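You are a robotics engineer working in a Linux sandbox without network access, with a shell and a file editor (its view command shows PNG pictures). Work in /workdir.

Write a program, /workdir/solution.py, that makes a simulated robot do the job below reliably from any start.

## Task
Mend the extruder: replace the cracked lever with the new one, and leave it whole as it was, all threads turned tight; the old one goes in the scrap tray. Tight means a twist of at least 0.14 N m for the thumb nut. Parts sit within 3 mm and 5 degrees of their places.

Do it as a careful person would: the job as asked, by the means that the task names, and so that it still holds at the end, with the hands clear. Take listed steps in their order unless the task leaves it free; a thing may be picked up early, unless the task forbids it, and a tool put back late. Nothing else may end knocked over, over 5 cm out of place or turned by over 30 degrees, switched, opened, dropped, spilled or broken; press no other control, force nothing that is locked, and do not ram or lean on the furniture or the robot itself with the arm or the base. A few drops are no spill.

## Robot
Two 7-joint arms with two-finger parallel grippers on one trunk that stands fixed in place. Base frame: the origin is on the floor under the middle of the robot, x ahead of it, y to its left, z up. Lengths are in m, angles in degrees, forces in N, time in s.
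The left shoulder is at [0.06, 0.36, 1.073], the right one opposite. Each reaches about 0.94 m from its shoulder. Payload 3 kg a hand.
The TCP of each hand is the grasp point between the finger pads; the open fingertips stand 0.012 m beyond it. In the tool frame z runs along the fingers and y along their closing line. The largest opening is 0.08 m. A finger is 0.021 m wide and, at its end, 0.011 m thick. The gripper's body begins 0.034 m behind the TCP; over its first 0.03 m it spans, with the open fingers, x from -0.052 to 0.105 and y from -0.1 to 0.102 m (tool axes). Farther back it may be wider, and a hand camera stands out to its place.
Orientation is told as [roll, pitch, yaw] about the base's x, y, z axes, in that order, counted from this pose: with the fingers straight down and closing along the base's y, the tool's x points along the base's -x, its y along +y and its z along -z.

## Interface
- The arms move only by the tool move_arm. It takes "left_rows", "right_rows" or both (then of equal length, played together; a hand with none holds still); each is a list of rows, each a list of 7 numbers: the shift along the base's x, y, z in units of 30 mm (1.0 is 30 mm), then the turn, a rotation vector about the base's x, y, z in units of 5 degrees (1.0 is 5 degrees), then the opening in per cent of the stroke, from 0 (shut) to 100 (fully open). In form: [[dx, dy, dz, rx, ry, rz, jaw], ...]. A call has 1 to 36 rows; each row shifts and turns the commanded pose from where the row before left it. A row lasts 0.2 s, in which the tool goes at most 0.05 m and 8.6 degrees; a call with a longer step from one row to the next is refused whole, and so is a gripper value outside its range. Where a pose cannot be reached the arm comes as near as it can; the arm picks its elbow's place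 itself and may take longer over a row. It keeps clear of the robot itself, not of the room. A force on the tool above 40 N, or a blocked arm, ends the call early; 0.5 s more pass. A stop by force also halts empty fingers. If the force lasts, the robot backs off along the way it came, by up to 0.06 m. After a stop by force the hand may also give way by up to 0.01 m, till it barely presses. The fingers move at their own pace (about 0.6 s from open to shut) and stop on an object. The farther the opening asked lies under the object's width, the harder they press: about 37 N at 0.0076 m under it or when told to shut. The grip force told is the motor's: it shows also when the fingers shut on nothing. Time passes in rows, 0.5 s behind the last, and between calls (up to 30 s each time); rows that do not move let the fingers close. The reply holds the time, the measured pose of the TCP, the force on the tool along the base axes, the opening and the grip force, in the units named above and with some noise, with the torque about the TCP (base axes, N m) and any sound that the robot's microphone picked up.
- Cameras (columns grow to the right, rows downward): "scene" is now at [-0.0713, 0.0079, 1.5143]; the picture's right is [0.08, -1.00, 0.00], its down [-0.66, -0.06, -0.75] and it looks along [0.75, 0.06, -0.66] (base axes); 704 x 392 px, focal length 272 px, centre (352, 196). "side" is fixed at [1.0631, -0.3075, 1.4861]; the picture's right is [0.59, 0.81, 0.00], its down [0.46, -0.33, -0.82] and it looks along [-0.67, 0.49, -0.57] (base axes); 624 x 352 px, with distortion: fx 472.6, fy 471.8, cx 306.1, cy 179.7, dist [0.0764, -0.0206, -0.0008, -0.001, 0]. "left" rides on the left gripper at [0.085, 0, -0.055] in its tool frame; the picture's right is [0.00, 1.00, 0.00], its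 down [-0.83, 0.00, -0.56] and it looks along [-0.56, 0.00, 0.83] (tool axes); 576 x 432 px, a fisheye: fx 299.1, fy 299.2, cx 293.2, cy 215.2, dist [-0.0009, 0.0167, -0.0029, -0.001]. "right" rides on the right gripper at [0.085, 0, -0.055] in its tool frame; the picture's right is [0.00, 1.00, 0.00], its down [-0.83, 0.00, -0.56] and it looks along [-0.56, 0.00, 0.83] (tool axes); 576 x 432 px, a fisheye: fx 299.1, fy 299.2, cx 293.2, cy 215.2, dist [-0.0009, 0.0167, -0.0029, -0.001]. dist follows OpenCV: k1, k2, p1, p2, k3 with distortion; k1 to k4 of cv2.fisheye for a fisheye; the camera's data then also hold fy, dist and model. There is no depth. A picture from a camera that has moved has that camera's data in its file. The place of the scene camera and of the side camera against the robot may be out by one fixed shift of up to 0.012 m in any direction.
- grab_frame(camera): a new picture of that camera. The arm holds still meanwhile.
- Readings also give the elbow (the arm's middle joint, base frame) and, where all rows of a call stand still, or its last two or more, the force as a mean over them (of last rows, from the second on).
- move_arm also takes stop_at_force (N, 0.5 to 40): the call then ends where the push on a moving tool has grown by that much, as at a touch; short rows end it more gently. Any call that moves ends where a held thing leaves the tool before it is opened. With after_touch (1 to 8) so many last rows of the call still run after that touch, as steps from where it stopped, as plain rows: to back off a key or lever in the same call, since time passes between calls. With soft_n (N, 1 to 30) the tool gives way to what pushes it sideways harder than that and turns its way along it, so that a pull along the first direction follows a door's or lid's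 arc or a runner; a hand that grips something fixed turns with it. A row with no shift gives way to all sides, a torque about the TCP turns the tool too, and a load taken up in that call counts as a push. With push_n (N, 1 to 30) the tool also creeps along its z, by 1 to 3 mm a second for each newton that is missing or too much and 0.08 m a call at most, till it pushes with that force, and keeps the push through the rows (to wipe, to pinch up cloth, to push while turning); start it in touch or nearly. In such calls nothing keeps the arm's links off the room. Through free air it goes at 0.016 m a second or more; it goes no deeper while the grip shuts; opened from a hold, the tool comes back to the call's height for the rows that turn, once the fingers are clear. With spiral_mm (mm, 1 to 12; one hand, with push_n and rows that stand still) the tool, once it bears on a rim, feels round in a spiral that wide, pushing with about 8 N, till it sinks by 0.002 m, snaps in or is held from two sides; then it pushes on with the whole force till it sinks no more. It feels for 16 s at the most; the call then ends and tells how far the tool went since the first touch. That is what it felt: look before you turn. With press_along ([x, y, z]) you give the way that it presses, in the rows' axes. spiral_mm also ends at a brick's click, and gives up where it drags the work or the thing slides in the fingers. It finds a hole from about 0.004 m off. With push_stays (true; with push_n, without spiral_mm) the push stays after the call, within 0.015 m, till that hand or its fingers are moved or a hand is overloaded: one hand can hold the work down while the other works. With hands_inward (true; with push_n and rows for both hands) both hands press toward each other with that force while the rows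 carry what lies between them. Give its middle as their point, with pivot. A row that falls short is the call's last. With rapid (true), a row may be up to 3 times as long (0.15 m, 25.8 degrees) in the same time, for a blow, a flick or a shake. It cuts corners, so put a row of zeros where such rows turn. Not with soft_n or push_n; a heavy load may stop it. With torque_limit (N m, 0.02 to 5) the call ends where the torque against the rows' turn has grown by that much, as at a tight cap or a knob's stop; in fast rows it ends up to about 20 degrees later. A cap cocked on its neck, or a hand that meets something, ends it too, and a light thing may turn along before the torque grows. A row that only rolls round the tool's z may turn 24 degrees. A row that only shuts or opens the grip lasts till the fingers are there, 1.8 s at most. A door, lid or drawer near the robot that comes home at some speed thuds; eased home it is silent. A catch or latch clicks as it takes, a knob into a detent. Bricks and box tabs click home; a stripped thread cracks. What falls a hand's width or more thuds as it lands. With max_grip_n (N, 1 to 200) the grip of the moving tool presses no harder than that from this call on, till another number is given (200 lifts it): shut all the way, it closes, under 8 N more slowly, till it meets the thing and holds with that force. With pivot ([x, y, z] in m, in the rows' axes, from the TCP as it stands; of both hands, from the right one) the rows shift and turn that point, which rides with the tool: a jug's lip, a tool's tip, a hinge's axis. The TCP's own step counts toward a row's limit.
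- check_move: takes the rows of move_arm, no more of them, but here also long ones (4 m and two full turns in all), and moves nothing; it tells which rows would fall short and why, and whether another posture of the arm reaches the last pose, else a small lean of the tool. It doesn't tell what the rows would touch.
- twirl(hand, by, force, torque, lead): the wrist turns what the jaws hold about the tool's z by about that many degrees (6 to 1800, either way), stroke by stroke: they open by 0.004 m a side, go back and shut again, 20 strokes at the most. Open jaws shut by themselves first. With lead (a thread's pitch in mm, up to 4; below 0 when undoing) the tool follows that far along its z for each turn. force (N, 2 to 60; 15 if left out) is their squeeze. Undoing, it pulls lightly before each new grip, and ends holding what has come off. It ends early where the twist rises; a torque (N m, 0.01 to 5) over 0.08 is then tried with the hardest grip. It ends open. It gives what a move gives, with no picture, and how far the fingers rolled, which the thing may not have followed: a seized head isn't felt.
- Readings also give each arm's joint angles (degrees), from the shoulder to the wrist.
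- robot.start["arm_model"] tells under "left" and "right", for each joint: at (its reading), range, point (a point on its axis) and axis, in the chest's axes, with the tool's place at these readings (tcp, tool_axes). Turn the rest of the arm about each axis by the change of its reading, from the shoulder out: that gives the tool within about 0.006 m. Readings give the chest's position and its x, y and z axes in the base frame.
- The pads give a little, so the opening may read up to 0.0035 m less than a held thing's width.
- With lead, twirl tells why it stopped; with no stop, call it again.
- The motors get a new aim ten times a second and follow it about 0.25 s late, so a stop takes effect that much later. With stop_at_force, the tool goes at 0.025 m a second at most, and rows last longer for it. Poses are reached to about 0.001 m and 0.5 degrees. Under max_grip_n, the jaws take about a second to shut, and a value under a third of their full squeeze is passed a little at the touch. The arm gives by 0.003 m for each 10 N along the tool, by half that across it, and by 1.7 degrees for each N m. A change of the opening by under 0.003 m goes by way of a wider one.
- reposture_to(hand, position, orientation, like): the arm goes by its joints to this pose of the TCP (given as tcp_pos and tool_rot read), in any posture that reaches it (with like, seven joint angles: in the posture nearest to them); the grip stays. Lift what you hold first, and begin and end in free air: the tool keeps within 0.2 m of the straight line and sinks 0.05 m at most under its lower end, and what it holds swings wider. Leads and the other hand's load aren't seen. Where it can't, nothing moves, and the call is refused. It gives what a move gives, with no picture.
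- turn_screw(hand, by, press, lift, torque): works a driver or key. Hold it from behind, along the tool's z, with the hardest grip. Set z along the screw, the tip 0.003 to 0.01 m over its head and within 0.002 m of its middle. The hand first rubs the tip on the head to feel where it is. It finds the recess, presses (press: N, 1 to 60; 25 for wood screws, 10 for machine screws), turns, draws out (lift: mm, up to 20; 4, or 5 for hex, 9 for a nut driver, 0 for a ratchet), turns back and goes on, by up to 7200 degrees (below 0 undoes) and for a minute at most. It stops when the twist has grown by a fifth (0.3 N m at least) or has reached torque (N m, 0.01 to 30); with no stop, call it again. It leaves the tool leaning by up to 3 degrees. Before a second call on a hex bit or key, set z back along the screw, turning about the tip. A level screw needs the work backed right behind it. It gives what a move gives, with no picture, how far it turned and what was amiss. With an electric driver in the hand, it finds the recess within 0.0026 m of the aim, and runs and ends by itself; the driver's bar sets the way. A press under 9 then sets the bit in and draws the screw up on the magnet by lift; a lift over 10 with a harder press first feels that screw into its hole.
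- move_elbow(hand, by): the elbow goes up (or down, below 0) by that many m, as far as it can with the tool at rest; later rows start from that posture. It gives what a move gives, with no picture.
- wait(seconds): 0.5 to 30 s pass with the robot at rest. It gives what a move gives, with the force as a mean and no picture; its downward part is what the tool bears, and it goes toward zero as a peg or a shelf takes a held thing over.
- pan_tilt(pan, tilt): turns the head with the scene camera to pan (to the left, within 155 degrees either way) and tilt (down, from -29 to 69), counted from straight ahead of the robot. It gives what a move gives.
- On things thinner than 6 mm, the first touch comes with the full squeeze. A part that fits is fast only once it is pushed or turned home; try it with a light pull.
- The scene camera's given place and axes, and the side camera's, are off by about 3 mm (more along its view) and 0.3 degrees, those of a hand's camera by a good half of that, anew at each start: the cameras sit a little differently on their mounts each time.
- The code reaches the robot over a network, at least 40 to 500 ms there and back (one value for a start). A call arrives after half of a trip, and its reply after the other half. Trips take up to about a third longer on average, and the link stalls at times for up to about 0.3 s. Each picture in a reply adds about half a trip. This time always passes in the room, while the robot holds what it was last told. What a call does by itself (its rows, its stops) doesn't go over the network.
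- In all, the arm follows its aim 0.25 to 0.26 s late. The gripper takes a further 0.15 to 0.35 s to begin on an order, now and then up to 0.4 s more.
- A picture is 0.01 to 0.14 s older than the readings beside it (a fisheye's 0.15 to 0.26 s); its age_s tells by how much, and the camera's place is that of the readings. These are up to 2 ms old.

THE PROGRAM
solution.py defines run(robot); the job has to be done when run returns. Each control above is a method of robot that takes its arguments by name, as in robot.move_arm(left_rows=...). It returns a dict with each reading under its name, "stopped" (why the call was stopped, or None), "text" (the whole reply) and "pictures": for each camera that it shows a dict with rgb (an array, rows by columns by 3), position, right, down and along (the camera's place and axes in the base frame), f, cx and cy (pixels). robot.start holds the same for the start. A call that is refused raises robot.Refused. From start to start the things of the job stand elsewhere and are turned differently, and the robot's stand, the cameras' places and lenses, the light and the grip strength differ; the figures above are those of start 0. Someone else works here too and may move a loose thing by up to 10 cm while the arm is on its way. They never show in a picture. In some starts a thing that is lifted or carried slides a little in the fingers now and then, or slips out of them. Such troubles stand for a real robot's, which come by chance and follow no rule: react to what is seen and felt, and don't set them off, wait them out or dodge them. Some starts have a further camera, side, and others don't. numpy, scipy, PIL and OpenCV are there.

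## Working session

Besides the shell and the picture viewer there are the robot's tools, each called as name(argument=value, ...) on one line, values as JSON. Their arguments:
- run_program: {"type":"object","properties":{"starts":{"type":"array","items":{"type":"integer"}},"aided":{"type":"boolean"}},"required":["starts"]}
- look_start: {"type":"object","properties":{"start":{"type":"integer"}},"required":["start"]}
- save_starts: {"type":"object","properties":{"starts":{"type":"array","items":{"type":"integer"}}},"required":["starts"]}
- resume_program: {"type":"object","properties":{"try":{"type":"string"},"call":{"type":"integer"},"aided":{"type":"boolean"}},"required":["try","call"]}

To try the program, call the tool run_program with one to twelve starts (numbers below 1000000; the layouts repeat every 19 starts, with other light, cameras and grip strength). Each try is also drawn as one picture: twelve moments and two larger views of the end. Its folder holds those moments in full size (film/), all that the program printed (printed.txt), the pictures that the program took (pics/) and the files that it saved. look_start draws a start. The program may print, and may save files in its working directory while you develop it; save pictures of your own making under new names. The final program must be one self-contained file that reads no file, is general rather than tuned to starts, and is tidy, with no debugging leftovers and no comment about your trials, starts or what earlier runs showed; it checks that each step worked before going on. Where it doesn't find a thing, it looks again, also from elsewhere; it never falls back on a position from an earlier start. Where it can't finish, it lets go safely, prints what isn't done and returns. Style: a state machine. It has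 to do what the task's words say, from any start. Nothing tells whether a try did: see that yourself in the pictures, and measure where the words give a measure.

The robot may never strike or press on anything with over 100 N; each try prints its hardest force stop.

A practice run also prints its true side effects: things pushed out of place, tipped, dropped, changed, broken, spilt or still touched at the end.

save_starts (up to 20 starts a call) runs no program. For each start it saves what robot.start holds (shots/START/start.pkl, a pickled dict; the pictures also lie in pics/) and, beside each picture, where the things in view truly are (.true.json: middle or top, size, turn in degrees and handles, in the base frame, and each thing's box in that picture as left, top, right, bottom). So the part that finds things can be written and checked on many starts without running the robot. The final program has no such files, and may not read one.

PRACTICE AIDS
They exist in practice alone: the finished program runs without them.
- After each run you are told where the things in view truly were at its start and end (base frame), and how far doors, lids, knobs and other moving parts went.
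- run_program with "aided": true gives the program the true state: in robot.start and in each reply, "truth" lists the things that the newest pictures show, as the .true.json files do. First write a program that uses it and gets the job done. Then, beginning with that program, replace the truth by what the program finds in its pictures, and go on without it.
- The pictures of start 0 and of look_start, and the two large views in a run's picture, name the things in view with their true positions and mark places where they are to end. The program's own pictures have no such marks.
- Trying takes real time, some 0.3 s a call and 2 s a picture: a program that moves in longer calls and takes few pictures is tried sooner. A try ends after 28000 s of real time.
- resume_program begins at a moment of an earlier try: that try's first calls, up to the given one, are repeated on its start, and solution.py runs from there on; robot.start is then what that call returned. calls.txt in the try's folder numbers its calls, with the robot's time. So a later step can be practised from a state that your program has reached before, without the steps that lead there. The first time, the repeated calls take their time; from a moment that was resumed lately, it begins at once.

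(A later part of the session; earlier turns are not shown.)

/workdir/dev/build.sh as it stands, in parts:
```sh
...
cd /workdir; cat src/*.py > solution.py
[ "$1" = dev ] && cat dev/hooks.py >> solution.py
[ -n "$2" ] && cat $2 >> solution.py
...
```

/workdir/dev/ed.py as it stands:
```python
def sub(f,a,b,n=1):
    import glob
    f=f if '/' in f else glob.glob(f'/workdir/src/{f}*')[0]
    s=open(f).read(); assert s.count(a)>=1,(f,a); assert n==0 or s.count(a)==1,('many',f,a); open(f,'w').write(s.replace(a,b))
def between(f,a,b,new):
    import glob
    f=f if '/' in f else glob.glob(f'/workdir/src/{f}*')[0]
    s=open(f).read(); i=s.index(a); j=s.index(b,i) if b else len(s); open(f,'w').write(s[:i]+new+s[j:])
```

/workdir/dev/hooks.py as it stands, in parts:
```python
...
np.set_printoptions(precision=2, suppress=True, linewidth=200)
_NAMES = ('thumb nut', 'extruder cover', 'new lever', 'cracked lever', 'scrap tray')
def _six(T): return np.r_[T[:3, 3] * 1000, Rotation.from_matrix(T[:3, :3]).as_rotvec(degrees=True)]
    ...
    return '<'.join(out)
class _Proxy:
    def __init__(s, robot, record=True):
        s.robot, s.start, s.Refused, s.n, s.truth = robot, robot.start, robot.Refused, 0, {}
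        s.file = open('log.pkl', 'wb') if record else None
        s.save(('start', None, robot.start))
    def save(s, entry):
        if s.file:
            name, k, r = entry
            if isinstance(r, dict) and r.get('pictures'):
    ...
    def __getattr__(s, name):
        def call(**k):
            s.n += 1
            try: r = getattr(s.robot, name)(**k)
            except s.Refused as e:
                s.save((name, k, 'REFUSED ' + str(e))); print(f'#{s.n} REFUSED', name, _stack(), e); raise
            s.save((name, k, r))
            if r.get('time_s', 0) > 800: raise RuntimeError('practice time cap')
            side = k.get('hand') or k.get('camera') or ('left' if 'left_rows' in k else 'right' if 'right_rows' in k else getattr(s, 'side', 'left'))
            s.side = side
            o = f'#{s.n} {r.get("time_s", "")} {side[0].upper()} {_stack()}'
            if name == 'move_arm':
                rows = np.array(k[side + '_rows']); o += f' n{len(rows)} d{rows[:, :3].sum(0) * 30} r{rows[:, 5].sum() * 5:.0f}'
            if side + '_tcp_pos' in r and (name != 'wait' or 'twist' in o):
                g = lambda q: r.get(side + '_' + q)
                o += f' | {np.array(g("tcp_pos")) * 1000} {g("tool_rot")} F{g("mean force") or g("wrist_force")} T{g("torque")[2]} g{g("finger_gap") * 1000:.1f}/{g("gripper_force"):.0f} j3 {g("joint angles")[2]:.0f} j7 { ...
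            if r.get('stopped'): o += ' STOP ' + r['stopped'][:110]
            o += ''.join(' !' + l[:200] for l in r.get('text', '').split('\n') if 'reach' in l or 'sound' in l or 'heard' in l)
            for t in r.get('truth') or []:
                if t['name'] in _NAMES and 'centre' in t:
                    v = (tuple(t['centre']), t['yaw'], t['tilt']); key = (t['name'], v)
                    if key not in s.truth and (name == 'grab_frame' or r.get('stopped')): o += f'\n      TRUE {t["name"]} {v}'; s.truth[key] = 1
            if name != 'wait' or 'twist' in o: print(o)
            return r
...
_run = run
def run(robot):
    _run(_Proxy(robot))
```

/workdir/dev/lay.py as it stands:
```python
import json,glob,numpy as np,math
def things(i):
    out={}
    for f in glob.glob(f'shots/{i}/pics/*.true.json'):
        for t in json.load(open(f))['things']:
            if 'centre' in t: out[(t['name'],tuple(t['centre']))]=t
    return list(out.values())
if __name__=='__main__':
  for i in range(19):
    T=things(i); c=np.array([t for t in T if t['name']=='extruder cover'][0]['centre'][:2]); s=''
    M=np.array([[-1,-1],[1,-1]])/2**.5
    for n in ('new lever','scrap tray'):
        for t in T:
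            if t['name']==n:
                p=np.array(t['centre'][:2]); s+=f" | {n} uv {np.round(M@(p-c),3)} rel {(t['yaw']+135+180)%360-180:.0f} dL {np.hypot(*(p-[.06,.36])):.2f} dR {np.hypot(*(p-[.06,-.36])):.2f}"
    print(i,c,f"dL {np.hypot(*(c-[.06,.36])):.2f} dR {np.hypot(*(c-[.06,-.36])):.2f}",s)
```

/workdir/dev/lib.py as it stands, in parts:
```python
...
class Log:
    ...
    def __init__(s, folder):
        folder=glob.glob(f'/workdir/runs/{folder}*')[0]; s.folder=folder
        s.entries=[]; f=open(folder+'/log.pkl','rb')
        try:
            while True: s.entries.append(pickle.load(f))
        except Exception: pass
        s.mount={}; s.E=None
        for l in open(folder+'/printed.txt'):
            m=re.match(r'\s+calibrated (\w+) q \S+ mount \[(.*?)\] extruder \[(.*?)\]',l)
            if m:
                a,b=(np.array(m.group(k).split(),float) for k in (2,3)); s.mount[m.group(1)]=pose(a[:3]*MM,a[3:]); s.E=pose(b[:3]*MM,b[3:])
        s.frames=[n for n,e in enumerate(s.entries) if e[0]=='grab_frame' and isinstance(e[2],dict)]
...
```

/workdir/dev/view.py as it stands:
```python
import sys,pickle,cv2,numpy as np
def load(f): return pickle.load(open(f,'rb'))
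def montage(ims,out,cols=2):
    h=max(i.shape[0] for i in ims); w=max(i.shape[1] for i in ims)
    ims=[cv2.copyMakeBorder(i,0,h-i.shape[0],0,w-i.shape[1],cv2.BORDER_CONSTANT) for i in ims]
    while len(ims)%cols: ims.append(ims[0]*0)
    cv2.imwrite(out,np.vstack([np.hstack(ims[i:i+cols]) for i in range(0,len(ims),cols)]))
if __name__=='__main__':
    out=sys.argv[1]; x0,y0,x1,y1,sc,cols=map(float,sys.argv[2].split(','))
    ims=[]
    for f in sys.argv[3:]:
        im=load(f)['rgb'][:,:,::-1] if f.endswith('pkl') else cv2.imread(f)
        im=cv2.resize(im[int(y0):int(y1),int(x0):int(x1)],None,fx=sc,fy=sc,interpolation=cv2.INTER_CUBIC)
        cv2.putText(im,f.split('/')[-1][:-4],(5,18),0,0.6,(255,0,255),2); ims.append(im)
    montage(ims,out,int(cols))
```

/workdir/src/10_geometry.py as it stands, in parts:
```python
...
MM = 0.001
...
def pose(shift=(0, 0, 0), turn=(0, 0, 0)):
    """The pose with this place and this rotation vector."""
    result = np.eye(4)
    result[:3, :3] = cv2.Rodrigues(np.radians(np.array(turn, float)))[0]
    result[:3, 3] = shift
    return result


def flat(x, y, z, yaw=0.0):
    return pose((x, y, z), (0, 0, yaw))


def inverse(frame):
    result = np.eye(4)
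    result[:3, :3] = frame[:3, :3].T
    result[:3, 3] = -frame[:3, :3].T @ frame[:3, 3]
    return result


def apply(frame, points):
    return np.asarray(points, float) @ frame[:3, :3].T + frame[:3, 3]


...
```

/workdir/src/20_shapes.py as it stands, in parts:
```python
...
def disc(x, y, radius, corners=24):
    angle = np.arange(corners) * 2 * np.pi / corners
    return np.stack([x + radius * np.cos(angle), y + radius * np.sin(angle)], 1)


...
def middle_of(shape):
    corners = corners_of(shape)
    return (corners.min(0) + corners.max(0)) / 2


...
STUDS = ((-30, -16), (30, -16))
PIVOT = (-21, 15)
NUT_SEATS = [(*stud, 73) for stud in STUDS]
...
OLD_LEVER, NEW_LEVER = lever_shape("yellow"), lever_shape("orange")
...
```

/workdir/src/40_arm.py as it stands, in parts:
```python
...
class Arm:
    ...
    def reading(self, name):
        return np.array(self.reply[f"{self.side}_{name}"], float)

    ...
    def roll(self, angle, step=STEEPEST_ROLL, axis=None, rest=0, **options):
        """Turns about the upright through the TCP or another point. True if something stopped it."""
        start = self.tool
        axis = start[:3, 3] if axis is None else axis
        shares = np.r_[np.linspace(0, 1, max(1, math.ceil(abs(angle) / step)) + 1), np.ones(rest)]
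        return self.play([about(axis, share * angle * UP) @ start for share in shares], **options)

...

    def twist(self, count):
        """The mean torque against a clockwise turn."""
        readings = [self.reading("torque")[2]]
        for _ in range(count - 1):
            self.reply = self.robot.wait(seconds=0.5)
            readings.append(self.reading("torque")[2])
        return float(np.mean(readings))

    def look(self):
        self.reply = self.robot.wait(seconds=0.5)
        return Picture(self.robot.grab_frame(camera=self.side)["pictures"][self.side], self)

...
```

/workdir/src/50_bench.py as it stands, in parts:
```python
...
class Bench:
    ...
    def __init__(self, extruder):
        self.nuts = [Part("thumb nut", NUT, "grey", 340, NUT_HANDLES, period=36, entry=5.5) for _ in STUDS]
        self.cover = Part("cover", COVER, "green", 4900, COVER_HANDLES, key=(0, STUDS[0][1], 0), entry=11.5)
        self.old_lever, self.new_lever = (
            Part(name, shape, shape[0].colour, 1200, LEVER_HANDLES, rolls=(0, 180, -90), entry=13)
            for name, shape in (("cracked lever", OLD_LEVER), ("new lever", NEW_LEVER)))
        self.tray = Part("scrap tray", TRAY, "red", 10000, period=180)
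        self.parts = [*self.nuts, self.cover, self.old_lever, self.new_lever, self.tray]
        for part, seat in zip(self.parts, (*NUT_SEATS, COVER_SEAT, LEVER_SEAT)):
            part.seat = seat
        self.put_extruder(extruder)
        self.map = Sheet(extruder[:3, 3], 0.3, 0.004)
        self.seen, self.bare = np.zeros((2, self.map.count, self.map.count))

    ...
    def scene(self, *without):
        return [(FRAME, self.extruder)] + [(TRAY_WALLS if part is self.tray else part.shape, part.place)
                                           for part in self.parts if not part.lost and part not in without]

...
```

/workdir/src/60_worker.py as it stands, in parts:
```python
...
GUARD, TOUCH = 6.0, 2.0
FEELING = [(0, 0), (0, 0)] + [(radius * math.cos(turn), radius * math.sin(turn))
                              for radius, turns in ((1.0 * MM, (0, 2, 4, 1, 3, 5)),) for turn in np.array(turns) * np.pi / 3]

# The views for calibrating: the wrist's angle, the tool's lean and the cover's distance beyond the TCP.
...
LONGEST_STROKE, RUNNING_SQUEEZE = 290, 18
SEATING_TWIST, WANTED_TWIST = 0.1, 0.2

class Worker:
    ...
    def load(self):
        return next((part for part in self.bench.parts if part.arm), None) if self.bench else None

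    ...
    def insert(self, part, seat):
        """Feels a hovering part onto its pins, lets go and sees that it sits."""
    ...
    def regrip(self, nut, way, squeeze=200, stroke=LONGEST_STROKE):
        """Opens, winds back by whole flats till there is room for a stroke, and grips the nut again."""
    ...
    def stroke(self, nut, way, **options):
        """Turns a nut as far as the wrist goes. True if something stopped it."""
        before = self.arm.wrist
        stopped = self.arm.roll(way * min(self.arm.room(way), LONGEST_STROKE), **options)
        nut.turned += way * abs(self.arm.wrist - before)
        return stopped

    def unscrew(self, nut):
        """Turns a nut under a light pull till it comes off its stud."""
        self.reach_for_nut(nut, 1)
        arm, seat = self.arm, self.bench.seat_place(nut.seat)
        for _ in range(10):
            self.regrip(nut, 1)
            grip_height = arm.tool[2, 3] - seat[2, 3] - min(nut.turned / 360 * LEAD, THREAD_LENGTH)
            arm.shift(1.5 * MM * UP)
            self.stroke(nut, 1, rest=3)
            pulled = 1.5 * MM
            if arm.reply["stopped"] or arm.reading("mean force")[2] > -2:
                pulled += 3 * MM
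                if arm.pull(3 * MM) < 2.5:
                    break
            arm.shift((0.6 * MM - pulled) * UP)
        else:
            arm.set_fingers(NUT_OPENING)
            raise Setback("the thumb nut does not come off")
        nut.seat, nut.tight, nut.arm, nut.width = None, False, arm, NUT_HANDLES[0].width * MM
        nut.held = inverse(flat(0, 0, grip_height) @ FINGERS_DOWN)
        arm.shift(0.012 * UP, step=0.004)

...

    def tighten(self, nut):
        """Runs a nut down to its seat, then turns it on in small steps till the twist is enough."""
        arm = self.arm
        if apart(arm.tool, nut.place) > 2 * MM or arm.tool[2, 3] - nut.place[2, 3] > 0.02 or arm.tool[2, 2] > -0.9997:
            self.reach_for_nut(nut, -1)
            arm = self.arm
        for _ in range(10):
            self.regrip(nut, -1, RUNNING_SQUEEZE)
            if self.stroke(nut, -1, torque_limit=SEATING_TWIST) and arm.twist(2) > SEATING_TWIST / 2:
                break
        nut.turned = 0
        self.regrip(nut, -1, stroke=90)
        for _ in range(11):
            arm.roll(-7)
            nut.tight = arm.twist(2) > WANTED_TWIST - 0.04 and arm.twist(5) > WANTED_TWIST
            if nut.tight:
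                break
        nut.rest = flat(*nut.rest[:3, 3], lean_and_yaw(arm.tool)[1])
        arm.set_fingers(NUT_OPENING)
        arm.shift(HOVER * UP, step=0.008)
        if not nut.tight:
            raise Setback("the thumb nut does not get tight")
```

```bash
cd /workdir && for s in 0 1 2 4 6 8 9 10 11 17; do echo "== $s"; grep -E "calibrated" runs/013_start$s/printed.txt | cut -c1-150; awk '/^Fit the new lever/{p=1} p&&/^Tighten/{exit} p' runs/013_start$s/printed.txt | grep -E "shift<lower_onto|Setback|Refit|confirm_seated|plan direct" | sed -E 's/STOP stopped in row ([0-9]+).*/STOP \1/; s/shift<lower_onto<insert//; s/\] \[.*\] F/] F/; s/ T.*j3/ j3/' | cut -c1-170 | head -24; done
```

```text
== 0
   calibrated left q 0.82 mount [ 0.59  0.94  0.47 -0.03  0.03  0.02] extruder [ 666.06   83.54  899.82   -0.     -0.   -134.96] from [ 666.37   81.45
   plan direct new lever 0.2s cost 0.3 left grip [72.5  0.  13. ] lean [ 0. -0.  0.] yaw 0 -> uv [17.07 12.85 60.  ] 0
   plan direct new lever 0.0s cost 0.2 left grip [72.33  0.   13.52] lean [ 0. -0.  0.] yaw 0 -> uv [17.07 12.85 60.  ] 0
#203 308.2 L  n15 d[  0.     0.   -17.67] r0 | [639.7  36.2 967.6] F[-0.2, -0.3, 0.6] j3 22 j7 -99 STOP 15
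   fit confirm_seated<insert<fit orange q 0.80 at [662.44  61.85 960.18] yaw -134.9 lean 0.9 moved [-0.64 -0.53  0.37  0.7  -0.54  0.04]
Refit the cover
   plan direct cover 0.0s cost 0.8 left grip [ 0. 14. 20.] lean [ 0. -0.  0.] yaw 0 -> uv [ 0.   0.  75.4] 0
   plan direct cover 0.0s cost 0.3 left grip [ 0.   14.   19.56] lean [ 0. -0.  0.] yaw 0 -> uv [ 0.   0.  75.4] 0
#229 343.8 L  n14 d[  0.     0.   -15.84] r0 | [675.1  73.6 986.4] F[0.4, -0.8, 0.1] j3 23 j7 -103 STOP 14
   fit confirm_seated<insert<fit green q 0.96 at [665.42  83.42 974.94] yaw -134.9 lean 0.4 moved [-0.64 -0.12 -0.28  0.35  0.04  0.09]
== 1
   calibrated left q 0.83 mount [ 0.47 -1.46 -4.89  0.07  0.12  0.06] extruder [ 630.93   48.07  900.11   -0.     -0.   -135.  ] from [ 634.65   45.68
   plan direct new lever 0.1s cost 0.8 left grip [78.  0. 13.] lean [ 0. -0.  0.] yaw 0 -> uv [17.08 12.85 60.  ] 0
   plan direct new lever 0.0s cost 0.2 left grip [78.06  0.   13.06] lean [ 0. -0.  0.] yaw 0 -> uv [17.08 12.85 60.  ] 0
#189 292.3 L  n16 d[  0.     0.   -18.26] r0 | [599.9  -2.6 979.6] F[-0.9, -0.9, -0.4] j3 22 j7 -95 STOP 5
#190 293.4 L  n13 d[  0.     0.   -14.96] r0 | [600.3  -2.8 979.6] F[-0.1, -0.7, -0.4] j3 22 j7 -95 STOP 2
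#199 301.9 L  n15 d[  0.     0.   -17.84] r0 | [600.8  -3.2 979.9] F[-0.7, -0.7, 0.1] j3 22 j7 -95 STOP 5
#200 303.1 L  n13 d[  0.     0.   -15.18] r0 | [600.6  -3.9 979. ] F[-0.8, -1.2, -0.1] j3 22 j7 -95 STOP 3
#201 304.1 L  n12 d[  0.     0.   -14.14] r0 | [600.6  -3.8 979. ] F[-0.5, -0.5, 0.3] j3 22 j7 -95 STOP 2
#207 309.5 L  n15 d[  0.     0.   -17.79] r0 | [601.8  -2.9 980.7] F[0.4, -0.1, 0.9] j3 22 j7 -95 STOP 4
#208 310.7 L  n14 d[  0.     0.   -16.02] r0 | [602.   -2.9 980.6] F[-0.7, 0.3, 0.4] j3 22 j7 -95 STOP 3
#217 319.3 L  n15 d[  0.     0.   -17.63] r0 | [600.6  -1.8 980.7] F[0.0, 0.7, 0.6] j3 22 j7 -96 STOP 5
#218 320.6 L  n14 d[  0.     0.   -15.87] r0 | [600.8  -1.8 980.6] F[0.8, 0.3, 1.2] j3 22 j7 -95 STOP 3
#223 327.3 L  n15 d[  0.     0.   -17.15] r0 | [600.1  -4.1 968.3] F[-0.1, 0.8, 0.0] j3 22 j7 -95 STOP 15
#224 328.6 L  n3 d[ 0.    0.   -2.85] r0 | [600.2  -4.2 968. ] F[-0.5, 0.5, 0.2] j3 22 j7 -95 STOP 3
   fit confirm_seated<insert<fit orange q 0.79 at [627.28  25.78 960.76] yaw -134.8 lean 0.9 moved [-0.66 -1.13  0.65  0.76 -0.55  0.17]
Refit the cover
   plan direct cover 0.0s cost 0.6 left grip [ 0. 14. 20.] lean [ 0. -0.  0.] yaw 0 -> uv [ 0.   0.  75.4] 0
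   plan direct cover 0.0s cost 0.2 left grip [ 0.15 14.   19.52] lean [ 0. -0.  0.] yaw 0 -> uv [ 0.   0.  75.4] 0
#247 358.8 L  n14 d[  0.     0.   -15.68] r0 | [640.7  37.8 986.9] F[-0.5, -0.2, 0.2] j3 22 j7 -99 STOP 14
   fit confirm_seated<insert<fit green q 0.99 at [630.8   47.6  975.25] yaw -134.9 lean 0.2 moved [-0.12 -0.47 -0.26  0.08 -0.23  0.08]
== 2
   calibrated right q 0.82 mount [ 2.61 -1.27 -1.5  -0.14  0.18 -0.01] extruder [ 631.15  -92.61  899.86   -0.     -0.   -135.28] from [ 631.14  -94.9
   calibrated left q 0.85 mount [-0.6  -0.36 -2.55 -0.15  0.09  0.12] extruder [ 630.5   -92.77  899.82   -0.     -0.   -135.22] from [ 631.15  -92.61
   plan direct new lever 0.2s cost 3.0 left grip [70.01  0.   15.31] lean [  0. -15.   0.] yaw 0 -> uv [17.07 12.85 60.  ] 0
   plan direct new lever 0.0s cost 0.5 left grip [70.28  0.   16.18] lean [  0. -15.   0.] yaw 0 -> uv [17.07 12.85 60.  ] 0
#229 439.9 L  n15 d[  0.     0.   -17.19] r0 | [ 606.3 -138.4  977.2] F[-0.3, -1.3, -0.1] j3 40 j7 -88 STOP 9
#230 441.4 L  n8 d[ 0.    0.   -8.49] r0 | [ 606.2 -138.3  977. ] F[0.5, -2.1, -1.1] j3 40 j7 -88 STOP 3
#236 450.3 L  n15 d[  0.     0.   -17.52] r0 | [ 606.4 -138.5  981.6] F[0.4, -0.5, -0.4] j3 40 j7 -88 STOP 6
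#237 451.9 L  n11 d[  0.     0.   -13.12] r0 | [ 605.9 -138.5  980.8] F[0.1, -0.6, -0.1] j3 40 j7 -88 STOP 3
#238 454.3 L  n11 d[  0.     0.   -12.32] r0 | [ 606.3 -138.5  974.9] F[0.2, -0.2, -1.1] j3 40 j7 -88 STOP 7
#239 456.0 L  n6 d[ 0.    0.   -6.42] r0 | [ 606.2 -138.3  974.5] F[0.3, -1.9, -0.6] j3 40 j7 -88 STOP 3
#248 469.1 L  n15 d[  0.     0.   -17.67] r0 | [ 607.8 -138.   983.1] F[-0.5, -0.9, -0.2] j3 40 j7 -88 STOP 4
#249 470.7 L  n13 d[  0.     0.   -15.07] r0 | [ 608. -138.  983.] F[-0.3, -0.6, 0.8] j3 40 j7 -88 STOP 3
#257 481.8 L  n16 d[  0.    0.  -18.6] r0 | [ 606.1 -136.7  983. ] F[-0.4, 0.2, 0.7] j3 40 j7 -88 STOP 5
#258 483.3 L  n13 d[  0.     0.   -15.02] r0 | [ 607.2 -136.4  983.7] F[-0.8, 0.2, 0.8] j3 40 j7 -88 STOP 2
#267 496.2 L  n15 d[  0.     0.   -17.87] r0 | [ 607.5 -139.6  982.5] F[0.0, -0.2, 0.7] j3 40 j7 -87 STOP 5
#268 497.8 L  n12 d[  0.     0.   -14.19] r0 | [ 607.  -139.5  981.3] F[-1.1, 0.5, 0.0] j3 40 j7 -87 STOP 3
#269 501.1 L  n11 d[  0.     0.   -12.87] r0 | [ 606.8 -139.4  970.4] F[-0.4, -0.7, 0.3] j3 40 j7 -87 STOP 11
   fit confirm_seated<insert<fit orange q 0.79 at [ 627.75 -114.83  960.47] yaw -134.7 lean 0.9 moved [ 0.32 -0.9   0.66  0.52 -0.78  0.51]
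Refit the cover
   plan direct cover 0.0s cost 1.2 right grip [ 0. 14. 20.] lean [ 0. -0.  0.] yaw 180 -> uv [ 0.   0.  75.4] 0
   plan direct cover 0.0s cost 0.1 right grip [-0.29 14.   19.92] lean [ 0. -0.  0.] yaw 180 -> uv [ 0.   0.  75.4] 0
#294 545.1 R  n14 d[  0.     0.   -16.09] r0 | [ 640.8 -103.   995.9] F[0.2, 1.0, -1.0] j3 35 j7 -11 STOP 7
#295 546.6 R  n9 d[  0.     0.   -10.79] r0 | [ 640.7 -102.8  995.5] F[-0.2, 0.0, -0.5] j3 35 j7 -11 STOP 3
#301 557.1 R  n14 d[  0.     0.   -16.17] r0 | [ 641.1 -102.7  987. ] F[0.2, -0.1, -0.2] j3 35 j7 -11 STOP 14
   fit confirm_seated<insert<fit green q 0.92 at [630.96 -93.28 975.39] yaw -135.1 lean 0.3 moved [ 0.46 -0.51  0.17  0.28  0.06  0.11]
== 4
   calibrated right q 0.82 mount [ 0.37 -0.85  1.36  0.02  0.03  0.08] extruder [ 630.59  -22.09  899.29   -0.     -0.   -135.05] from [ 632.25  -25.0
   plan direct new lever 0.5s cost 4.9 right grip [80.49  0.   15.31] lean [ 0. 15. -0.] yaw 0 -> uv [17.08 12.85 60.  ] 0
   plan direct new lever 0.4s cost 4.0 right grip [70.01  0.   15.31] lean [  0. -15.   0.] yaw 0 -> uv [17.08 12.85 60.  ] 0
   plan direct new lever 0.0s cost 1.6 right grip [70.49  0.   15.09] lean [  0. -15.   0.] yaw 0 -> uv [17.08 12.85 60.  ] 0
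#201 328.1 R  n15 d[  0.     0.   -17.24] r0 | [605.1 -70.1 980.5] F[0.5, 0.1, -0.2] j3 9 j7 -192 STOP 6
#202 329.2 R  n12 d[  0.     0.   -13.84] r0 | [605.1 -70.1 980.5] F[-0.6, -0.3, 0.4] j3 9 j7 -192 STOP 2
#211 338.3 R  n15 d[  0.     0.   -17.22] r0 | [604.9 -68.4 982.1] F[0.0, 0.5, 0.9] j3 9 j7 -191 STOP 5
#212 339.5 R  n13 d[  0.     0.   -15.27] r0 | [605.2 -68.3 982.1] F[-0.4, 0.4, 1.0] j3 9 j7 -191 STOP 3
#221 348.5 R  n15 d[  0.     0.   -17.12] r0 | [606.9 -69.8 981.9] F[-0.4, -0.6, 1.0] j3 9 j7 -192 STOP 5
#222 349.6 R  n13 d[  0.     0.   -15.47] r0 | [607.1 -69.6 981.9] F[0.1, -0.3, 1.1] j3 10 j7 -192 STOP 2
#231 358.4 R  n15 d[  0.    0.  -17.7] r0 | [604.5 -69.6 981.3] F[0.1, -0.3, -0.2] j3 10 j7 -192 STOP 4
#232 359.5 R  n13 d[  0.    0.  -14.7] r0 | [604.6 -69.6 981.3] F[0.3, -1.0, 0.5] j3 10 j7 -192 STOP 2
#237 366.1 R  n15 d[  0.     0.   -16.91] r0 | [604.5 -70.7 971.4] F[-0.4, 0.2, 0.0] j3 10 j7 -192 STOP 14
#238 367.4 R  n4 d[ 0.    0.   -4.11] r0 | [604.7 -70.6 969.2] F[0.1, -0.1, 0.8] j3 10 j7 -192 STOP 4
   fit confirm_seated<insert<fit orange q 0.80 at [627.15 -44.19 959.79] yaw -134.7 lean 0.8 moved [-0.44 -0.94  0.51  0.54 -0.62  0.4 ]
Refit the cover
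   plan direct cover 0.0s cost 1.0 right grip [ 0. 14. 20.] lean [ 0. -0.  0.] yaw 180 -> uv [ 0.   0.  75.4] 0
   plan direct cover 0.0s cost 0.2 right grip [ 0.1  14.   20.35] lean [ 0. -0.  0.] yaw 180 -> uv [ 0.   0.  75.4] 0
#259 395.6 R  n14 d[  0.     0.   -16.17] r0 | [639.9 -32.9 995.1] F[-0.3, 0.7, -1.0] j3 -14 j7 -20 STOP 7
#260 398.3 R  n9 d[ 0.    0.   -9.87] r0 | [640.1 -33.  986.8] F[-0.4, -0.2, 0.6] j3 -14 j7 -20 STOP 9
   fit confirm_seated<insert<fit green q 0.95 at [629.85 -22.42 974.82] yaw -135.3 lean 0.2 moved [-0.74 -0.33  0.13  0.11  0.2  -0.27]
== 6
   calibrated right q 0.83 mount [ 1.63 -0.3  -1.39  0.03  0.25  0.17] extruder [ 595.47  -58.64  899.71   -0.     -0.   -135.21] from [ 596.99  -60.4
   calibrated left q 0.77 mount [ 0.42 -0.37 -1.89 -0.05  0.07  0.36] extruder [ 595.62  -58.05  900.08   -0.     -0.   -135.11] from [ 595.47  -58.64
   plan direct new lever 0.2s cost 0.6 right grip [72.5  0.  13. ] lean [ 0. -0.  0.] yaw 180 -> uv [17.08 12.85 60.  ] 0
   plan direct new lever 0.0s cost 0.1 right grip [72.62  0.   12.64] lean [ 0. -0.  0.] yaw 180 -> uv [17.08 12.85 60.  ] 0
#194 321.6 R  n15 d[  0.     0.   -17.69] r0 | [ 569.3 -106.   966.2] F[-1.0, -0.1, 0.9] j3 2 j7 -19 STOP 15
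   fit confirm_seated<insert<fit orange q 0.91 at [592.09 -80.54 959.54] yaw -134.6 lean 0.4 moved [-0.31 -0.75 -0.16  0.35  0.12  0.65]
Refit the cover
   plan direct cover 0.0s cost 1.2 right grip [ 0. 14. 20.] lean [ 0. -0.  0.] yaw 180 -> uv [ 0.   0.  75.4] 0
   plan direct cover 0.0s cost 3.0 left grip [ 0. 14. 20.] lean [ 0. -0.  0.] yaw 0 -> uv [ 0.   0.  75.4] 0
   plan direct cover 0.0s cost 0.3 left grip [ 0.27 14.   20.05] lean [ 0. -0.  0.] yaw 0 -> uv [ 0.   0.  75.4] 0
#242 389.8 L  n13 d[  0.     0.   -15.39] r0 | [605.1 -68.5 987.2] F[0.2, 0.2, -0.8] j3 34 j7 -85 STOP 13
   fit confirm_seated<insert<fit green q 0.96 at [595.49 -58.23 975.03] yaw -135.3 lean 0.2 moved [-0.12 -0.18 -0.45 -0.14 -0.06 -0.23]
== 8
   calibrated left q 0.82 mount [ 0.78  1.5   3.66 -0.02  0.27  0.24] extruder [ 666.09   83.84  900.49   -0.     -0.   -135.3 ] from [ 662.81   80.61
   plan direct new lever 0.2s cost 1.2 left grip [70.01  0.   15.31] lean [  0. -15.   0.] yaw 0 -> uv [17.07 12.85 60.  ] 0
   plan direct new lever 0.0s cost 0.3 left grip [69.93  0.   14.56] lean [  0. -15.   0.] yaw 0 -> uv [17.07 12.85 60.  ] 0
#214 352.6 L  n15 d[  0.     0.   -17.66] r0 | [641.1  37.7 977.8] F[0.0, 0.9, -0.2] j3 24 j7 -109 STOP 10
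#215 353.7 L  n8 d[ 0.    0.   -8.76] r0 | [640.9  37.9 977.3] F[-0.4, 0.2, -0.3] j3 24 j7 -109 STOP 3
#224 364.8 L  n15 d[  0.     0.   -16.94] r0 | [641.3  37.7 971.9] F[-0.7, 0.6, 1.0] j3 24 j7 -108 STOP 14
#225 365.9 L  n3 d[ 0.    0.   -3.16] r0 | [641.3  37.7 971.9] F[-0.8, -0.3, 0.7] j3 24 j7 -108 STOP 2
   fit confirm_seated<insert<fit orange q 0.79 at [662.85  62.14 961.47] yaw -135.4 lean 0.9 moved [-0.14 -0.56  0.98  0.73 -0.57 -0.07]
Refit the cover
   plan direct cover 0.0s cost 0.8 left grip [ 0. 14. 20.] lean [ 0. -0.  0.] yaw 0 -> uv [ 0.   0.  75.4] 0
   plan direct cover 0.0s cost 0.3 left grip [ 0.21 14.   20.75] lean [ 0. -0.  0.] yaw 0 -> uv [ 0.   0.  75.4] 0
#255 406.3 L  n13 d[  0.     0.   -14.82] r0 | [675.4  72.6 997.2] F[1.2, 0.3, -1.1] j3 22 j7 -104 STOP 7
#256 407.4 L  n9 d[  0.     0.   -10.37] r0 | [675.3  72.6 996.7] F[-0.3, 0.3, -0.3] j3 22 j7 -104 STOP 2
#265 418.3 L  n14 d[  0.    0.  -16.2] r0 | [674.9  73.7 988.1] F[0.3, 0.2, 0.2] j3 21 j7 -103
   fit confirm_seated<insert<fit green q 0.99 at [665.21  83.95 975.66] yaw -135.1 lean 0.2 moved [-0.89  0.12 -0.23 -0.08  0.15  0.18]
== 9
   calibrated left q 0.80 mount [-1.63 -1.01 -0.94  0.09 -0.04 -0.01] extruder [ 630.59   47.99  900.72   -0.     -0.   -135.07] from [ 632.04   48.84
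   plan direct new lever 1.6s cost inf None
   plan direct new lever 0.0s cost inf None
   plan direct new lever 0.0s cost 0.4 left grip [72.5  0.  13. ] lean [ 0. -0.  0.] yaw 0 -> uv [17.08 12.85 60.  ] 0
   plan direct new lever 0.0s cost 0.2 left grip [72.37  0.   13.78] lean [ 0. -0.  0.] yaw 0 -> uv [17.08 12.85 60.  ] 0
#230 344.3 L  n16 d[  0.     0.   -18.65] r0 | [604.1   1.4 980.6] F[0.0, -0.6, 0.2] j3 35 j7 -91 STOP 6
#231 345.9 L  n12 d[  0.     0.   -14.05] r0 | [604.2   0.7 976.6] F[0.8, 1.0, 0.1] j3 35 j7 -91 STOP 5
#232 347.0 L  n9 d[  0.     0.   -10.05] r0 | [604.2   0.7 976.1] F[1.1, 0.3, -0.5] j3 35 j7 -91 STOP 3
#241 356.4 L  n15 d[  0.     0.   -17.48] r0 | [604.4   1.  978. ] F[-0.4, -0.2, 0.6] j3 35 j7 -91 STOP 7
#242 357.6 L  n10 d[  0.     0.   -11.68] r0 | [603.9   1.7 977. ] F[1.1, -3.6, -1.4] j3 35 j7 -92 STOP 3
#243 360.1 L  n9 d[  0.     0.   -10.43] r0 | [604.2   1.  969.1] F[-0.2, -0.9, 0.5] j3 34 j7 -91 STOP 9
#244 361.2 L  n3 d[ 0.    0.   -2.91] r0 | [604.4   1.  969. ] F[0.4, -0.5, 1.4] j3 34 j7 -91 STOP 3
   fit confirm_seated<insert<fit orange q 0.79 at [627.07  26.61 961.33] yaw -135.1 lean 0.9 moved [-0.51 -0.22  0.61  0.22 -0.92 -0.05]
Refit the cover
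   plan direct cover 0.0s cost 0.6 left grip [ 0. 14. 20.] lean [ 0. -0.  0.] yaw 0 -> uv [ 0.   0.  75.4] 0
   plan direct cover 0.0s cost 0.2 left grip [ 0.98 14.   20.83] lean [ 0. -0.  0.] yaw 0 -> uv [ 0.   0.  75.4] 0
#274 397.9 L  n14 d[  0.     0.   -16.13] r0 | [640.1  37.5 988.4] F[0.5, -0.2, -0.1] j3 32 j7 -96 STOP 14
   fit confirm_seated<insert<fit green q 0.96 at [630.23  47.38 975.97] yaw -134.9 lean 0.2 moved [-0.37 -0.61 -0.15  0.1   0.2   0.17]
== 10
   calibrated left q 0.83 mount [ 2.91 -1.1  -2.48  0.23  0.09  0.02] extruder [ 701.61   48.05  899.91   -0.     -0.   -135.01] from [ 701.29   48.39
   calibrated right q 0.79 mount [-0.7  -0.26  1.22 -0.15  0.15 -0.09] extruder [ 701.37   48.38  900.12   -0.     -0.   -135.06] from [ 701.61   48.0
   plan direct new lever 0.1s cost 2.4 left grip [70.01  0.   15.31] lean [  0. -15.   0.] yaw 0 -> uv [17.08 12.85 60.  ] 0
   plan direct new lever 0.0s cost 0.4 left grip [69.49  0.   16.04] lean [  0. -15.   0.] yaw 0 -> uv [17.08 12.85 60.  ] 0
#217 427.8 L  n14 d[  0.    0.  -16.3] r0 | [678.9   3.6 983.5] F[0.5, -0.5, 1.5] j3 30 j7 -104 STOP 4
#218 429.4 L  n13 d[  0.     0.   -15.02] r0 | [677.9   4.2 983.3] F[0.0, 0.2, 0.9] j3 30 j7 -104 STOP 3
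#223 436.1 L  n15 d[  0.     0.   -17.78] r0 | [677.3   3.8 983. ] F[0.7, 0.2, 0.4] j3 30 j7 -104 STOP 5
#224 437.7 L  n13 d[  0.     0.   -14.85] r0 | [676.8   3.7 982.9] F[0.2, -0.3, 0.7] j3 30 j7 -104 STOP 3
#229 444.2 L  n15 d[  0.     0.   -17.74] r0 | [678.    2.8 983.2] F[0.5, -0.4, -0.2] j3 30 j7 -104 STOP 4
#230 445.8 L  n13 d[  0.     0.   -15.24] r0 | [677.6   2.5 982.2] F[-0.4, 0.1, 0.7] j3 30 j7 -104 STOP 3
#231 447.0 L  n12 d[  0.     0.   -14.24] r0 | [677.8   2.9 982.6] F[-1.5, 0.1, 0.5] j3 30 j7 -104 STOP 2
#237 454.8 L  n15 d[  0.     0.   -17.44] r0 | [677.5   4.  983. ] F[-0.3, 0.3, 0.2] j3 30 j7 -103 STOP 4
#238 456.1 L  n13 d[  0.     0.   -15.26] r0 | [677.5   3.8 983.4] F[0.3, -0.5, -0.7] j3 30 j7 -104 STOP 2
#243 462.9 L  n15 d[  0.     0.   -17.66] r0 | [676.8   2.2 980.3] F[0.2, 0.7, -0.6] j3 30 j7 -104 STOP 7
#244 464.4 L  n11 d[  0.     0.   -12.06] r0 | [676.9   2.1 979.9] F[0.0, 0.9, -0.3] j3 30 j7 -104 STOP 3
#253 476.5 L  n15 d[  0.     0.   -17.29] r0 | [677.4   4.9 983.1] F[-0.3, -0.7, 0.6] j3 30 j7 -104 STOP 5
#254 478.1 L  n13 d[  0.     0.   -15.02] r0 | [677.2   5.1 983.2] F[-0.1, 0.0, -0.4] j3 30 j7 -104 STOP 3
#260 486.0 L  n14 d[  0.     0.   -16.35] r0 | [676.5   2.7 981.5] F[0.5, -0.1, -0.6] j3 31 j7 -104 STOP 4
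#261 487.4 L  n12 d[  0.     0.   -13.45] r0 | [676.4   2.6 981.1] F[0.2, 0.4, 0.2] j3 31 j7 -104 STOP 2
#270 499.8 L  n15 d[  0.     0.   -17.86] r0 | [677.    1.8 982.3] F[-0.3, 0.2, -0.8] j3 30 j7 -104 STOP 6
#271 502.4 L  n13 d[  0.     0.   -14.43] r0 | [677.2   1.9 975. ] F[0.3, 0.7, -0.2] j3 30 j7 -104 STOP 8
#272 504.5 L  n6 d[ 0.    0.   -7.13] r0 | [676.9   2.2 970.1] F[0.2, 0.5, 0.8] j3 30 j7 -104 STOP 6
   fit confirm_seated<insert<fit orange q 0.79 at [698.14  26.06 960.53] yaw -135.0 lean 0.9 moved [-0.22 -1.16  0.42  0.56 -0.77  0.11]
Refit the cover
   plan direct cover 0.0s cost 1.0 left grip [ 0. 14. 20.] lean [ 0. -0.  0.] yaw 0 -> uv [ 0.   0.  75.4] 0
   plan direct cover 0.0s cost 0.4 left grip [-0.29 14.   21.01] lean [ 0. -0.  0.] yaw 0 -> uv [ 0.   0.  75.4] 0
== 11
   calibrated left q 0.81 mount [ 1.06  0.84 -1.03 -0.02 -0.    0.01] extruder [ 595.17   13.01  900.63   -0.     -0.   -135.1 ] from [ 595.32   10.53
   calibrated right q 0.80 mount [ 1.69  1.58 -1.94  0.11  0.34  0.23] extruder [ 596.26   12.42  900.42   -0.     -0.   -135.07] from [ 595.17   13.0
   plan direct new lever 0.7s cost 7.4 left grip [76.21  0.   19.84] lean [ 0. 15. -0.] yaw 0 -> uv [17.07 12.85 60.  ] 0
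   plan direct new lever 0.0s cost 0.1 left grip [76.16  0.   19.87] lean [ 0. 15. -0.] yaw 0 -> uv [17.07 12.85 60.  ] 0
#199 327.5 L  n15 d[  0.     0.   -17.56] r0 | [566.1 -36.6 986. ] F[-0.5, 0.6, -0.2] j3 26 j7 -76 STOP 6
#200 330.5 L  n12 d[  0.     0.   -13.36] r0 | [565.9 -36.6 975.3] F[0.0, -0.8, -0.5] j3 26 j7 -76 STOP 12
#201 331.6 L  n3 d[ 0.    0.   -2.93] r0 | [566.  -36.7 975.4] F[0.6, -0.2, -0.4] j3 26 j7 -76 STOP 2
   fit confirm_seated<insert<fit orange q 0.83 at [591.29  -8.71 961.14] yaw -135.2 lean 0.7 moved [-0.85 -0.56  0.51  0.47 -0.56 -0.14]
Refit the cover
   plan direct cover 0.0s cost 0.5 left grip [ 0. 14. 20.] lean [ 0. -0.  0.] yaw 0 -> uv [ 0.   0.  75.4] 0
   plan direct cover 0.0s cost 0.2 left grip [-0.45 14.   20.08] lean [ 0. -0.  0.] yaw 0 -> uv [ 0.   0.  75.4] 0
#226 365.3 L  n14 d[  0.     0.   -16.54] r0 | [605.1   4.  987.7] F[0.6, 0.6, 0.3] j3 29 j7 -93 STOP 14
   fit confirm_seated<insert<fit green q 0.98 at [594.5   13.42 975.66] yaw -134.9 lean 0.2 moved [-0.67  0.41 -0.37  0.08 -0.18  0.15]
== 17
   calibrated right q 0.80 mount [-0.    0.27 -0.29  0.02  0.1   0.07] extruder [ 630.48  -22.44  899.38   -0.     -0.   -135.05] from [ 630.6   -23.3
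   plan direct new lever 0.5s cost 4.9 right grip [80.49  0.   15.31] lean [ 0. 15. -0.] yaw 0 -> uv [17.08 12.85 60.  ] 0
   plan direct new lever 0.0s cost 2.0 right grip [80.22  0.   14.88] lean [ 0. 15. -0.] yaw 0 -> uv [17.08 12.85 60.  ] 0
   plan direct new lever 0.0s cost 1.8 right grip [83.19  0.32 13.9 ] lean [ 0.15 14.6  -0.  ] yaw -1 -> uv [17.08 12.85 60.  ] 0
#200 364.5 R  n15 d[  0.     0.   -17.44] r0 | [597.9 -76.6 980.5] F[0.6, -0.5, -0.4] j3 39 j7 -192 STOP 4
#201 365.9 R  n12 d[  0.     0.   -14.04] r0 | [598.  -76.5 979.9] F[-1.1, 0.0, -0.1] j3 39 j7 -192 STOP 3
#207 373.6 R  n15 d[  0.     0.   -17.71] r0 | [597.2 -76.3 979.3] F[0.4, 0.0, 0.2] j3 39 j7 -192 STOP 6
#208 374.9 R  n12 d[  0.     0.   -13.36] r0 | [597.2 -76.4 979.2] F[-0.4, -0.4, 0.2] j3 39 j7 -192 STOP 2
#213 381.2 R  n15 d[  0.     0.   -17.84] r0 | [599.6 -77.2 980. ] F[0.2, -0.3, 0.5] j3 39 j7 -192 STOP 5
#214 383.0 R  n12 d[  0.     0.   -14.18] r0 | [599.  -76.8 978.1] F[0.1, -0.2, 1.1] j3 39 j7 -192 STOP 4
#215 384.4 R  n10 d[  0.     0.   -11.99] r0 | [598.8 -76.7 977.8] F[-0.6, 0.7, 1.1] j3 39 j7 -192 STOP 3
#224 395.9 R  n15 d[  0.     0.   -17.54] r0 | [596.5 -75.4 978.1] F[0.3, -0.9, 0.2] j3 40 j7 -192 STOP 7
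#225 397.4 R  n11 d[  0.     0.   -12.59] r0 | [596.6 -75.3 977.6] F[-0.2, -0.2, 0.0] j3 40 j7 -192 STOP 3
#234 409.2 R  n15 d[  0.     0.   -17.61] r0 | [597.  -78.7 975.3] F[0.2, -0.2, 0.1] j3 40 j7 -193 STOP 8
#235 410.6 R  n9 d[  0.   0. -10.] r0 | [596.9 -79.1 975.8] F[0.4, -0.1, -0.2] j3 40 j7 -193 STOP 3
#240 417.4 R  n15 d[  0.     0.   -17.28] r0 | [598.2 -76.9 976.9] F[0.4, -1.1, 0.7] j3 40 j7 -192 STOP 8
#241 418.9 R  n10 d[  0.     0.   -11.23] r0 | [597.4 -76.7 976.6] F[-1.4, -0.2, 0.2] j3 40 j7 -192 STOP 3
#246 425.4 R  n15 d[  0.     0.   -17.56] r0 | [597.6 -76.8 980. ] F[-0.5, -0.8, 0.1] j3 39 j7 -190 STOP 6
#247 426.8 R  n11 d[  0.     0.   -12.26] r0 | [597.6 -76.8 979.6] F[-0.7, 0.2, 0.4] j3 38 j7 -190 STOP 3
#256 437.8 R  n15 d[  0.     0.   -17.91] r0 | [598.3 -77.3 981.9] F[-0.2, -0.8, 0.7] j3 39 j7 -190 STOP 5
#257 439.2 R  n13 d[  0.     0.   -14.66] r0 | [598.3 -77.2 981.8] F[0.5, -0.3, 0.3] j3 39 j7 -190 STOP 3
Setback (fit the new lever): the new lever does not go onto its pins
   plan direct new lever 0.0s cost 1.8 right grip [82.05  0.53 15.32] lean [-0.02  7.33  0.  ] yaw -0 -> uv [17.08 12.85 60.  ] 0
#266 450.5 R  n15 d[  0.     0.   -17.97] r0 | [597.4 -76.7 978.6] F[-0.1, 0.1, -0.6] j3 39 j7 -190 STOP 7
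#267 452.4 R  n10 d[  0.     0.   -11.27] r0 | [597.4 -76.8 975. ] F[1.0, 0.1, 0.6] j3 38 j7 -190 STOP 5
```

```bash
cd /workdir && cat > dev/t10.py <<'E'
import sys; sys.path.insert(0,'dev')
from lib import *
import re
pts=[]
for f in sorted(glob.glob('runs/01[0-9]_*/printed.txt')):
    E=None; last=None
    for l in open(f):
        m=re.match(r'\s+calibrated (\w+) q \S+ mount \[(.*?)\] extruder \[(.*?)\]',l)
        if m: b=np.array(m.group(3).split(),float); E=pose(b[:3]*MM,b[3:])
        m=re.match(r'\s+fit (\S+) (\w+) q (\S+) at \[(.*?)\] yaw (\S+) lean (\S+)',l)
        if m and m.group(2) in('orange','yellow'):
            who=m.group(1)
            if who==last and who.startswith('check'): continue
            last=who
            c=np.array(m.group(4).split(),float)*MM; P=flat(*c,float(m.group(5)))@flat(*-middle_of(NEW_LEVER))
            h=(inverse(E)@P)[:3,3]*1000
            if abs(h[0]+21)<4 and abs(h[1]-15)<4 and h[2]>50: pts.append((f[5:17],who,m.group(2),h,float(m.group(6))))
        elif l.startswith('#'): last=None
import collections
G=collections.defaultdict(list)
for f,who,col,h,lean in pts:
    k=who[:18]+' '+col+(' in' if h[2]<64 else ' out')
    G[k].append(h)
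for k in G: print(k,len(G[k]),np.mean(G[k],0),np.std(G[k],0))
im=np.full((600,600,3),255,np.uint8)
for u in range(-24,-17):
    cv2.line(im,((u+24)*100,0),((u+24)*100,600),(200,200,200)); cv2.putText(im,str(u),((u+24)*100,12),0,0.4,(0,0,0))
for v in range(12,19):
    cv2.line(im,(0,(18-v)*100),(600,(18-v)*100),(200,200,200)); cv2.putText(im,str(v),(0,(18-v)*100),0,0.4,(0,0,0))
for f,who,col,h,lean in pts:
    if who.startswith('check_hold<insert'): c=(0,160,0) if h[2]<58 else (255,0,0) if h[2]<64.5 else (0,0,255)
    elif who.startswith('confirm'): c=(0,200,255)
    elif col=='yellow' and h[2]<56: c=(200,0,200)
    else: continue
    cv2.circle(im,(int((h[0]+24)*100),int((18-h[1])*100)),5,c,-1)
cv2.imwrite('v/a.png',im)
import json
D=[]
for f in glob.glob('shots/*/pics/*side.true.json')+glob.glob('shots/*/pics/*scene.true.json'):
    T=json.load(open(f)); T=T if isinstance(T,list) else T.get('things',T)
    c=[t for t in T if t['name']=='extruder cover' and 'centre' in t]; l=[t for t in T if t['name']=='cracked lever' and 'centre' in t]
    if c and l: D.append(apply(inverse(flat(*c[0]['centre'],-135)),l[0]['centre'])*1000)
print(len(D),np.mean(D,0))
E
python3 dev/t10.py
```

```text
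recognise<sight<ta yellow in 15 [-20.015  15.033  54.059] [0.139 0.181 0.044]
check_hold<hover<f orange out 14 [-21.382  15.206  79.523] [0.959 1.061 0.984]
check_hold<insert< orange in 19 [-20.409  15.057  57.774] [0.381 0.307 3.246]
confirm_seated<ins orange in 11 [-20.184  15.133  54.548] [0.26  0.262 0.284]
check_hold<insert< orange out 34 [-21.343  15.072  66.944] [0.737 0.787 1.191]
38 [ 17.975  13.137 -15.   ]
```

View /workdir/v/a.png

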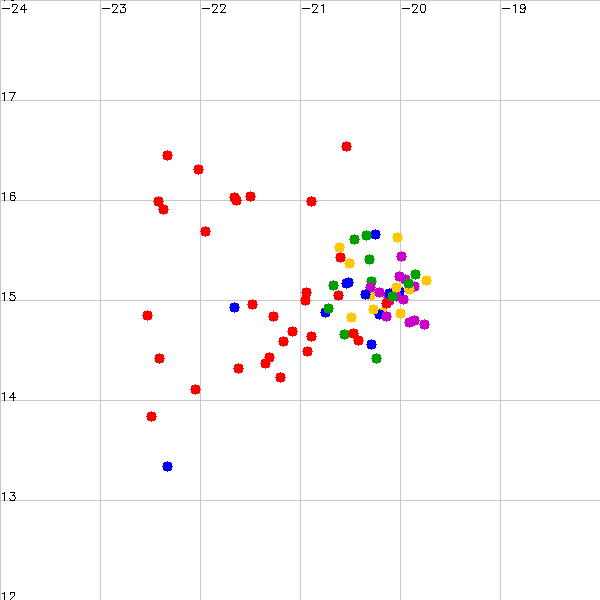

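```bash
cd /workdir && python3 - <<'E'
exec(open('dev/ed.py').read())
sub('20','PIVOT = (-21, 15)','PIVOT = (-20, 15)')
sub('60','''FEELING = [(0, 0), (0, 0)] + [(radius * math.cos(turn), radius * math.sin(turn))
                              for radius, turns in ((1.0 * MM, (0, 2, 4, 1, 3, 5)),) for turn in np.array(turns) * np.pi / 3]
''','''FEELING = np.vstack([np.zeros((2, 2)), disc(0, 0, 1 * MM, 6)[[0, 2, 4, 1, 3, 5]]])
''')
sub('60','SEATING_TWIST, WANTED_TWIST = 0.1, 0.2','SEATING_TWIST, WANTED_TWIST = 0.1, 0.24')
between('60','''        for _ in range(10):
            self.regrip(nut, -1, RUNNING_SQUEEZE)''','''        nut.rest = flat(*nut.rest''','''        for _ in range(10):
            self.regrip(nut, -1, RUNNING_SQUEEZE)
            if self.stroke(nut, -1, torque_limit=SEATING_TWIST) and self.twist_home(nut):
                nut.tight, nut.turned = True, 0
                break
''')
sub('60','''    def tighten(self, nut):
        """Runs a nut down to its seat, then turns it on in small steps till the twist is enough."""''','''    def twist_home(self, nut):
        """Turns a nut on in small steps with the hardest grip. True once two steps in a row took enough twist."""
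        self.regrip(nut, -1, stroke=90)
        twists = [0]
        while len(twists) < 9:
            self.arm.roll(-7)
            twists.append(self.arm.reading("torque")[2])
            if np.mean(twists[-2:]) >= WANTED_TWIST and min(twists[-2:]) > SEATING_TWIST:
                return True
        return False

    def tighten(self, nut):
        """Runs a nut down with a light grip till it meets its seat, then twists it home."""''')
between('40','    def twist(self, count):','    def look(self):','')
s=open('dev/hooks.py').read()
s=s.replace("> 800: raise RuntimeError('practice time cap')","> 2200: raise _Cap()").replace("class _Proxy:","class _Cap(BaseException): pass\nclass _Proxy:").replace("    _run(_Proxy(robot))","    try: _run(_Proxy(robot))\n    except _Cap: print('TIME CAP')\n    for _ in range(1): print('.')")
open('dev/hooks.py','w').write(s)
E
cat dev/t8.py; python3 dev/t8.py 5; ls shots/5/pics
```

```text
exec(open('dev/lib.py').read())
import time
from lay import things
class R: pass
def setup(i):
    s=pickle.load(open(f'shots/{i}/start.pkl','rb')); r=R(); r.start=s; T={t['name']:t for t in things(i)}
    c=T['extruder cover']['centre']; b=Bench(flat(c[0],c[1],0.9,-135))
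    t=T['new lever']; b.new_lever.lies_at(flat(*t['centre'][:2],0.9,t['yaw'])@lying(NEW_LEVER,0))
    t=T.get('scrap tray',{'centre':[0.617,-0.061],'yaw':-132}); b.tray.lies_at(flat(*t['centre'][:2],0.9,t['yaw']))
    rows,cols=np.indices(b.seen.shape); uv=apply(inverse(b.extruder),b.map.point(cols,rows))
    b.seen[:]=1; b.bare[:]=(uv[...,1]>-0.11)&(uv[...,1]<0.17)&(uv[...,0]<0.2)
    return b,[Arm(r,'left'),Arm(r,'right')]
def show(b,c,m):
    if m is None: return 'NONE'
    t=inverse(m.grip.held) if m.grip.tool is None else m.grip.tool; l,y=lean_and_yaw(t); return f'{c:.1f} {m.arm.side} at {(t[:3,3]*1000).round(0)} lean {l.round(0)} yaw {y:.0f} -> {(apply(inverse(b.extruder),m.place[:3,3])*1000).round(0)[:2]} {wrap(yaw_of(m.place)+135):.0f}'
if __name__=='__main__':
  for i in (map(int,sys.argv[1:]) if sys.argv[1:] else range(19)):
    b,arms=setup(i); t=time.time(); print('start',i)
    A={a:0 for a in arms}
    for p in (*b.nuts,b.cover):
        seat=b.seat_place(p.seat); goals=[(0,seat@flat(0,0,0,y)) for y in range(0,360,36 if p.period==36 else 360)]
        if p.period==36:
            p.arm=min(arms,key=lambda a:a.posture(seat@FINGERS_DOWN)[1]); p.held=inverse(flat(0,0,0.014)@FINGERS_DOWN); p.width=0.0195
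        c,m=Planner(b,p,A).stopover(goals if p.period!=36 else [(0,raised(g,0.02)) for _,g in goals]); print('   ',p.name,show(b,c,m),f'{time.time()-t:.1f}s')
        if m: p.lies_at(m.place)
    for p,goals in ((b.old_lever,b.places_in_tray()),(b.new_lever,[(0,b.seat_place(LEVER_SEAT))])):
        P=Planner(b,p,A); c,m=P.direct(goals); print('   ',p.name,show(b,c,m),f'{time.time()-t:.1f}s')
        if c>4: c2,m2=P.stopover(goals); print('      via',show(b,c2,m2),f'{time.time()-t:.1f}s')
        p.lies_at(goals[0][1])
start 5
    thumb nut 2.9 left at [ 0.  0. 14.] lean [ 0. -0.  0.] yaw 0 -> [119. -57.] 105 7.6s
    thumb nut 3.6 left at [ 0.  0. 14.] lean [ 0. -0.  0.] yaw 0 -> [141.  11.] 45 8.2s
    cover 10.9 left at [ 3. 14. 22.] lean [ 0. 15. -0.] yaw 0 -> [-164.  -23.] -45 9.5s
    cracked lever 1.3 right at [72.  0. 13.] lean [ 0. -0.  0.] yaw 180 -> [ 43. 133.] -7 9.7s
    new lever NONE 10.1s
      via NONE 10.3s
000_left.json
000_left.png
000_left.true.json
000_right.json
000_right.png
000_right.true.json
000_scene.json
000_scene.png
000_scene.true.json
000_side.json
000_side.png
000_side.true.json
```

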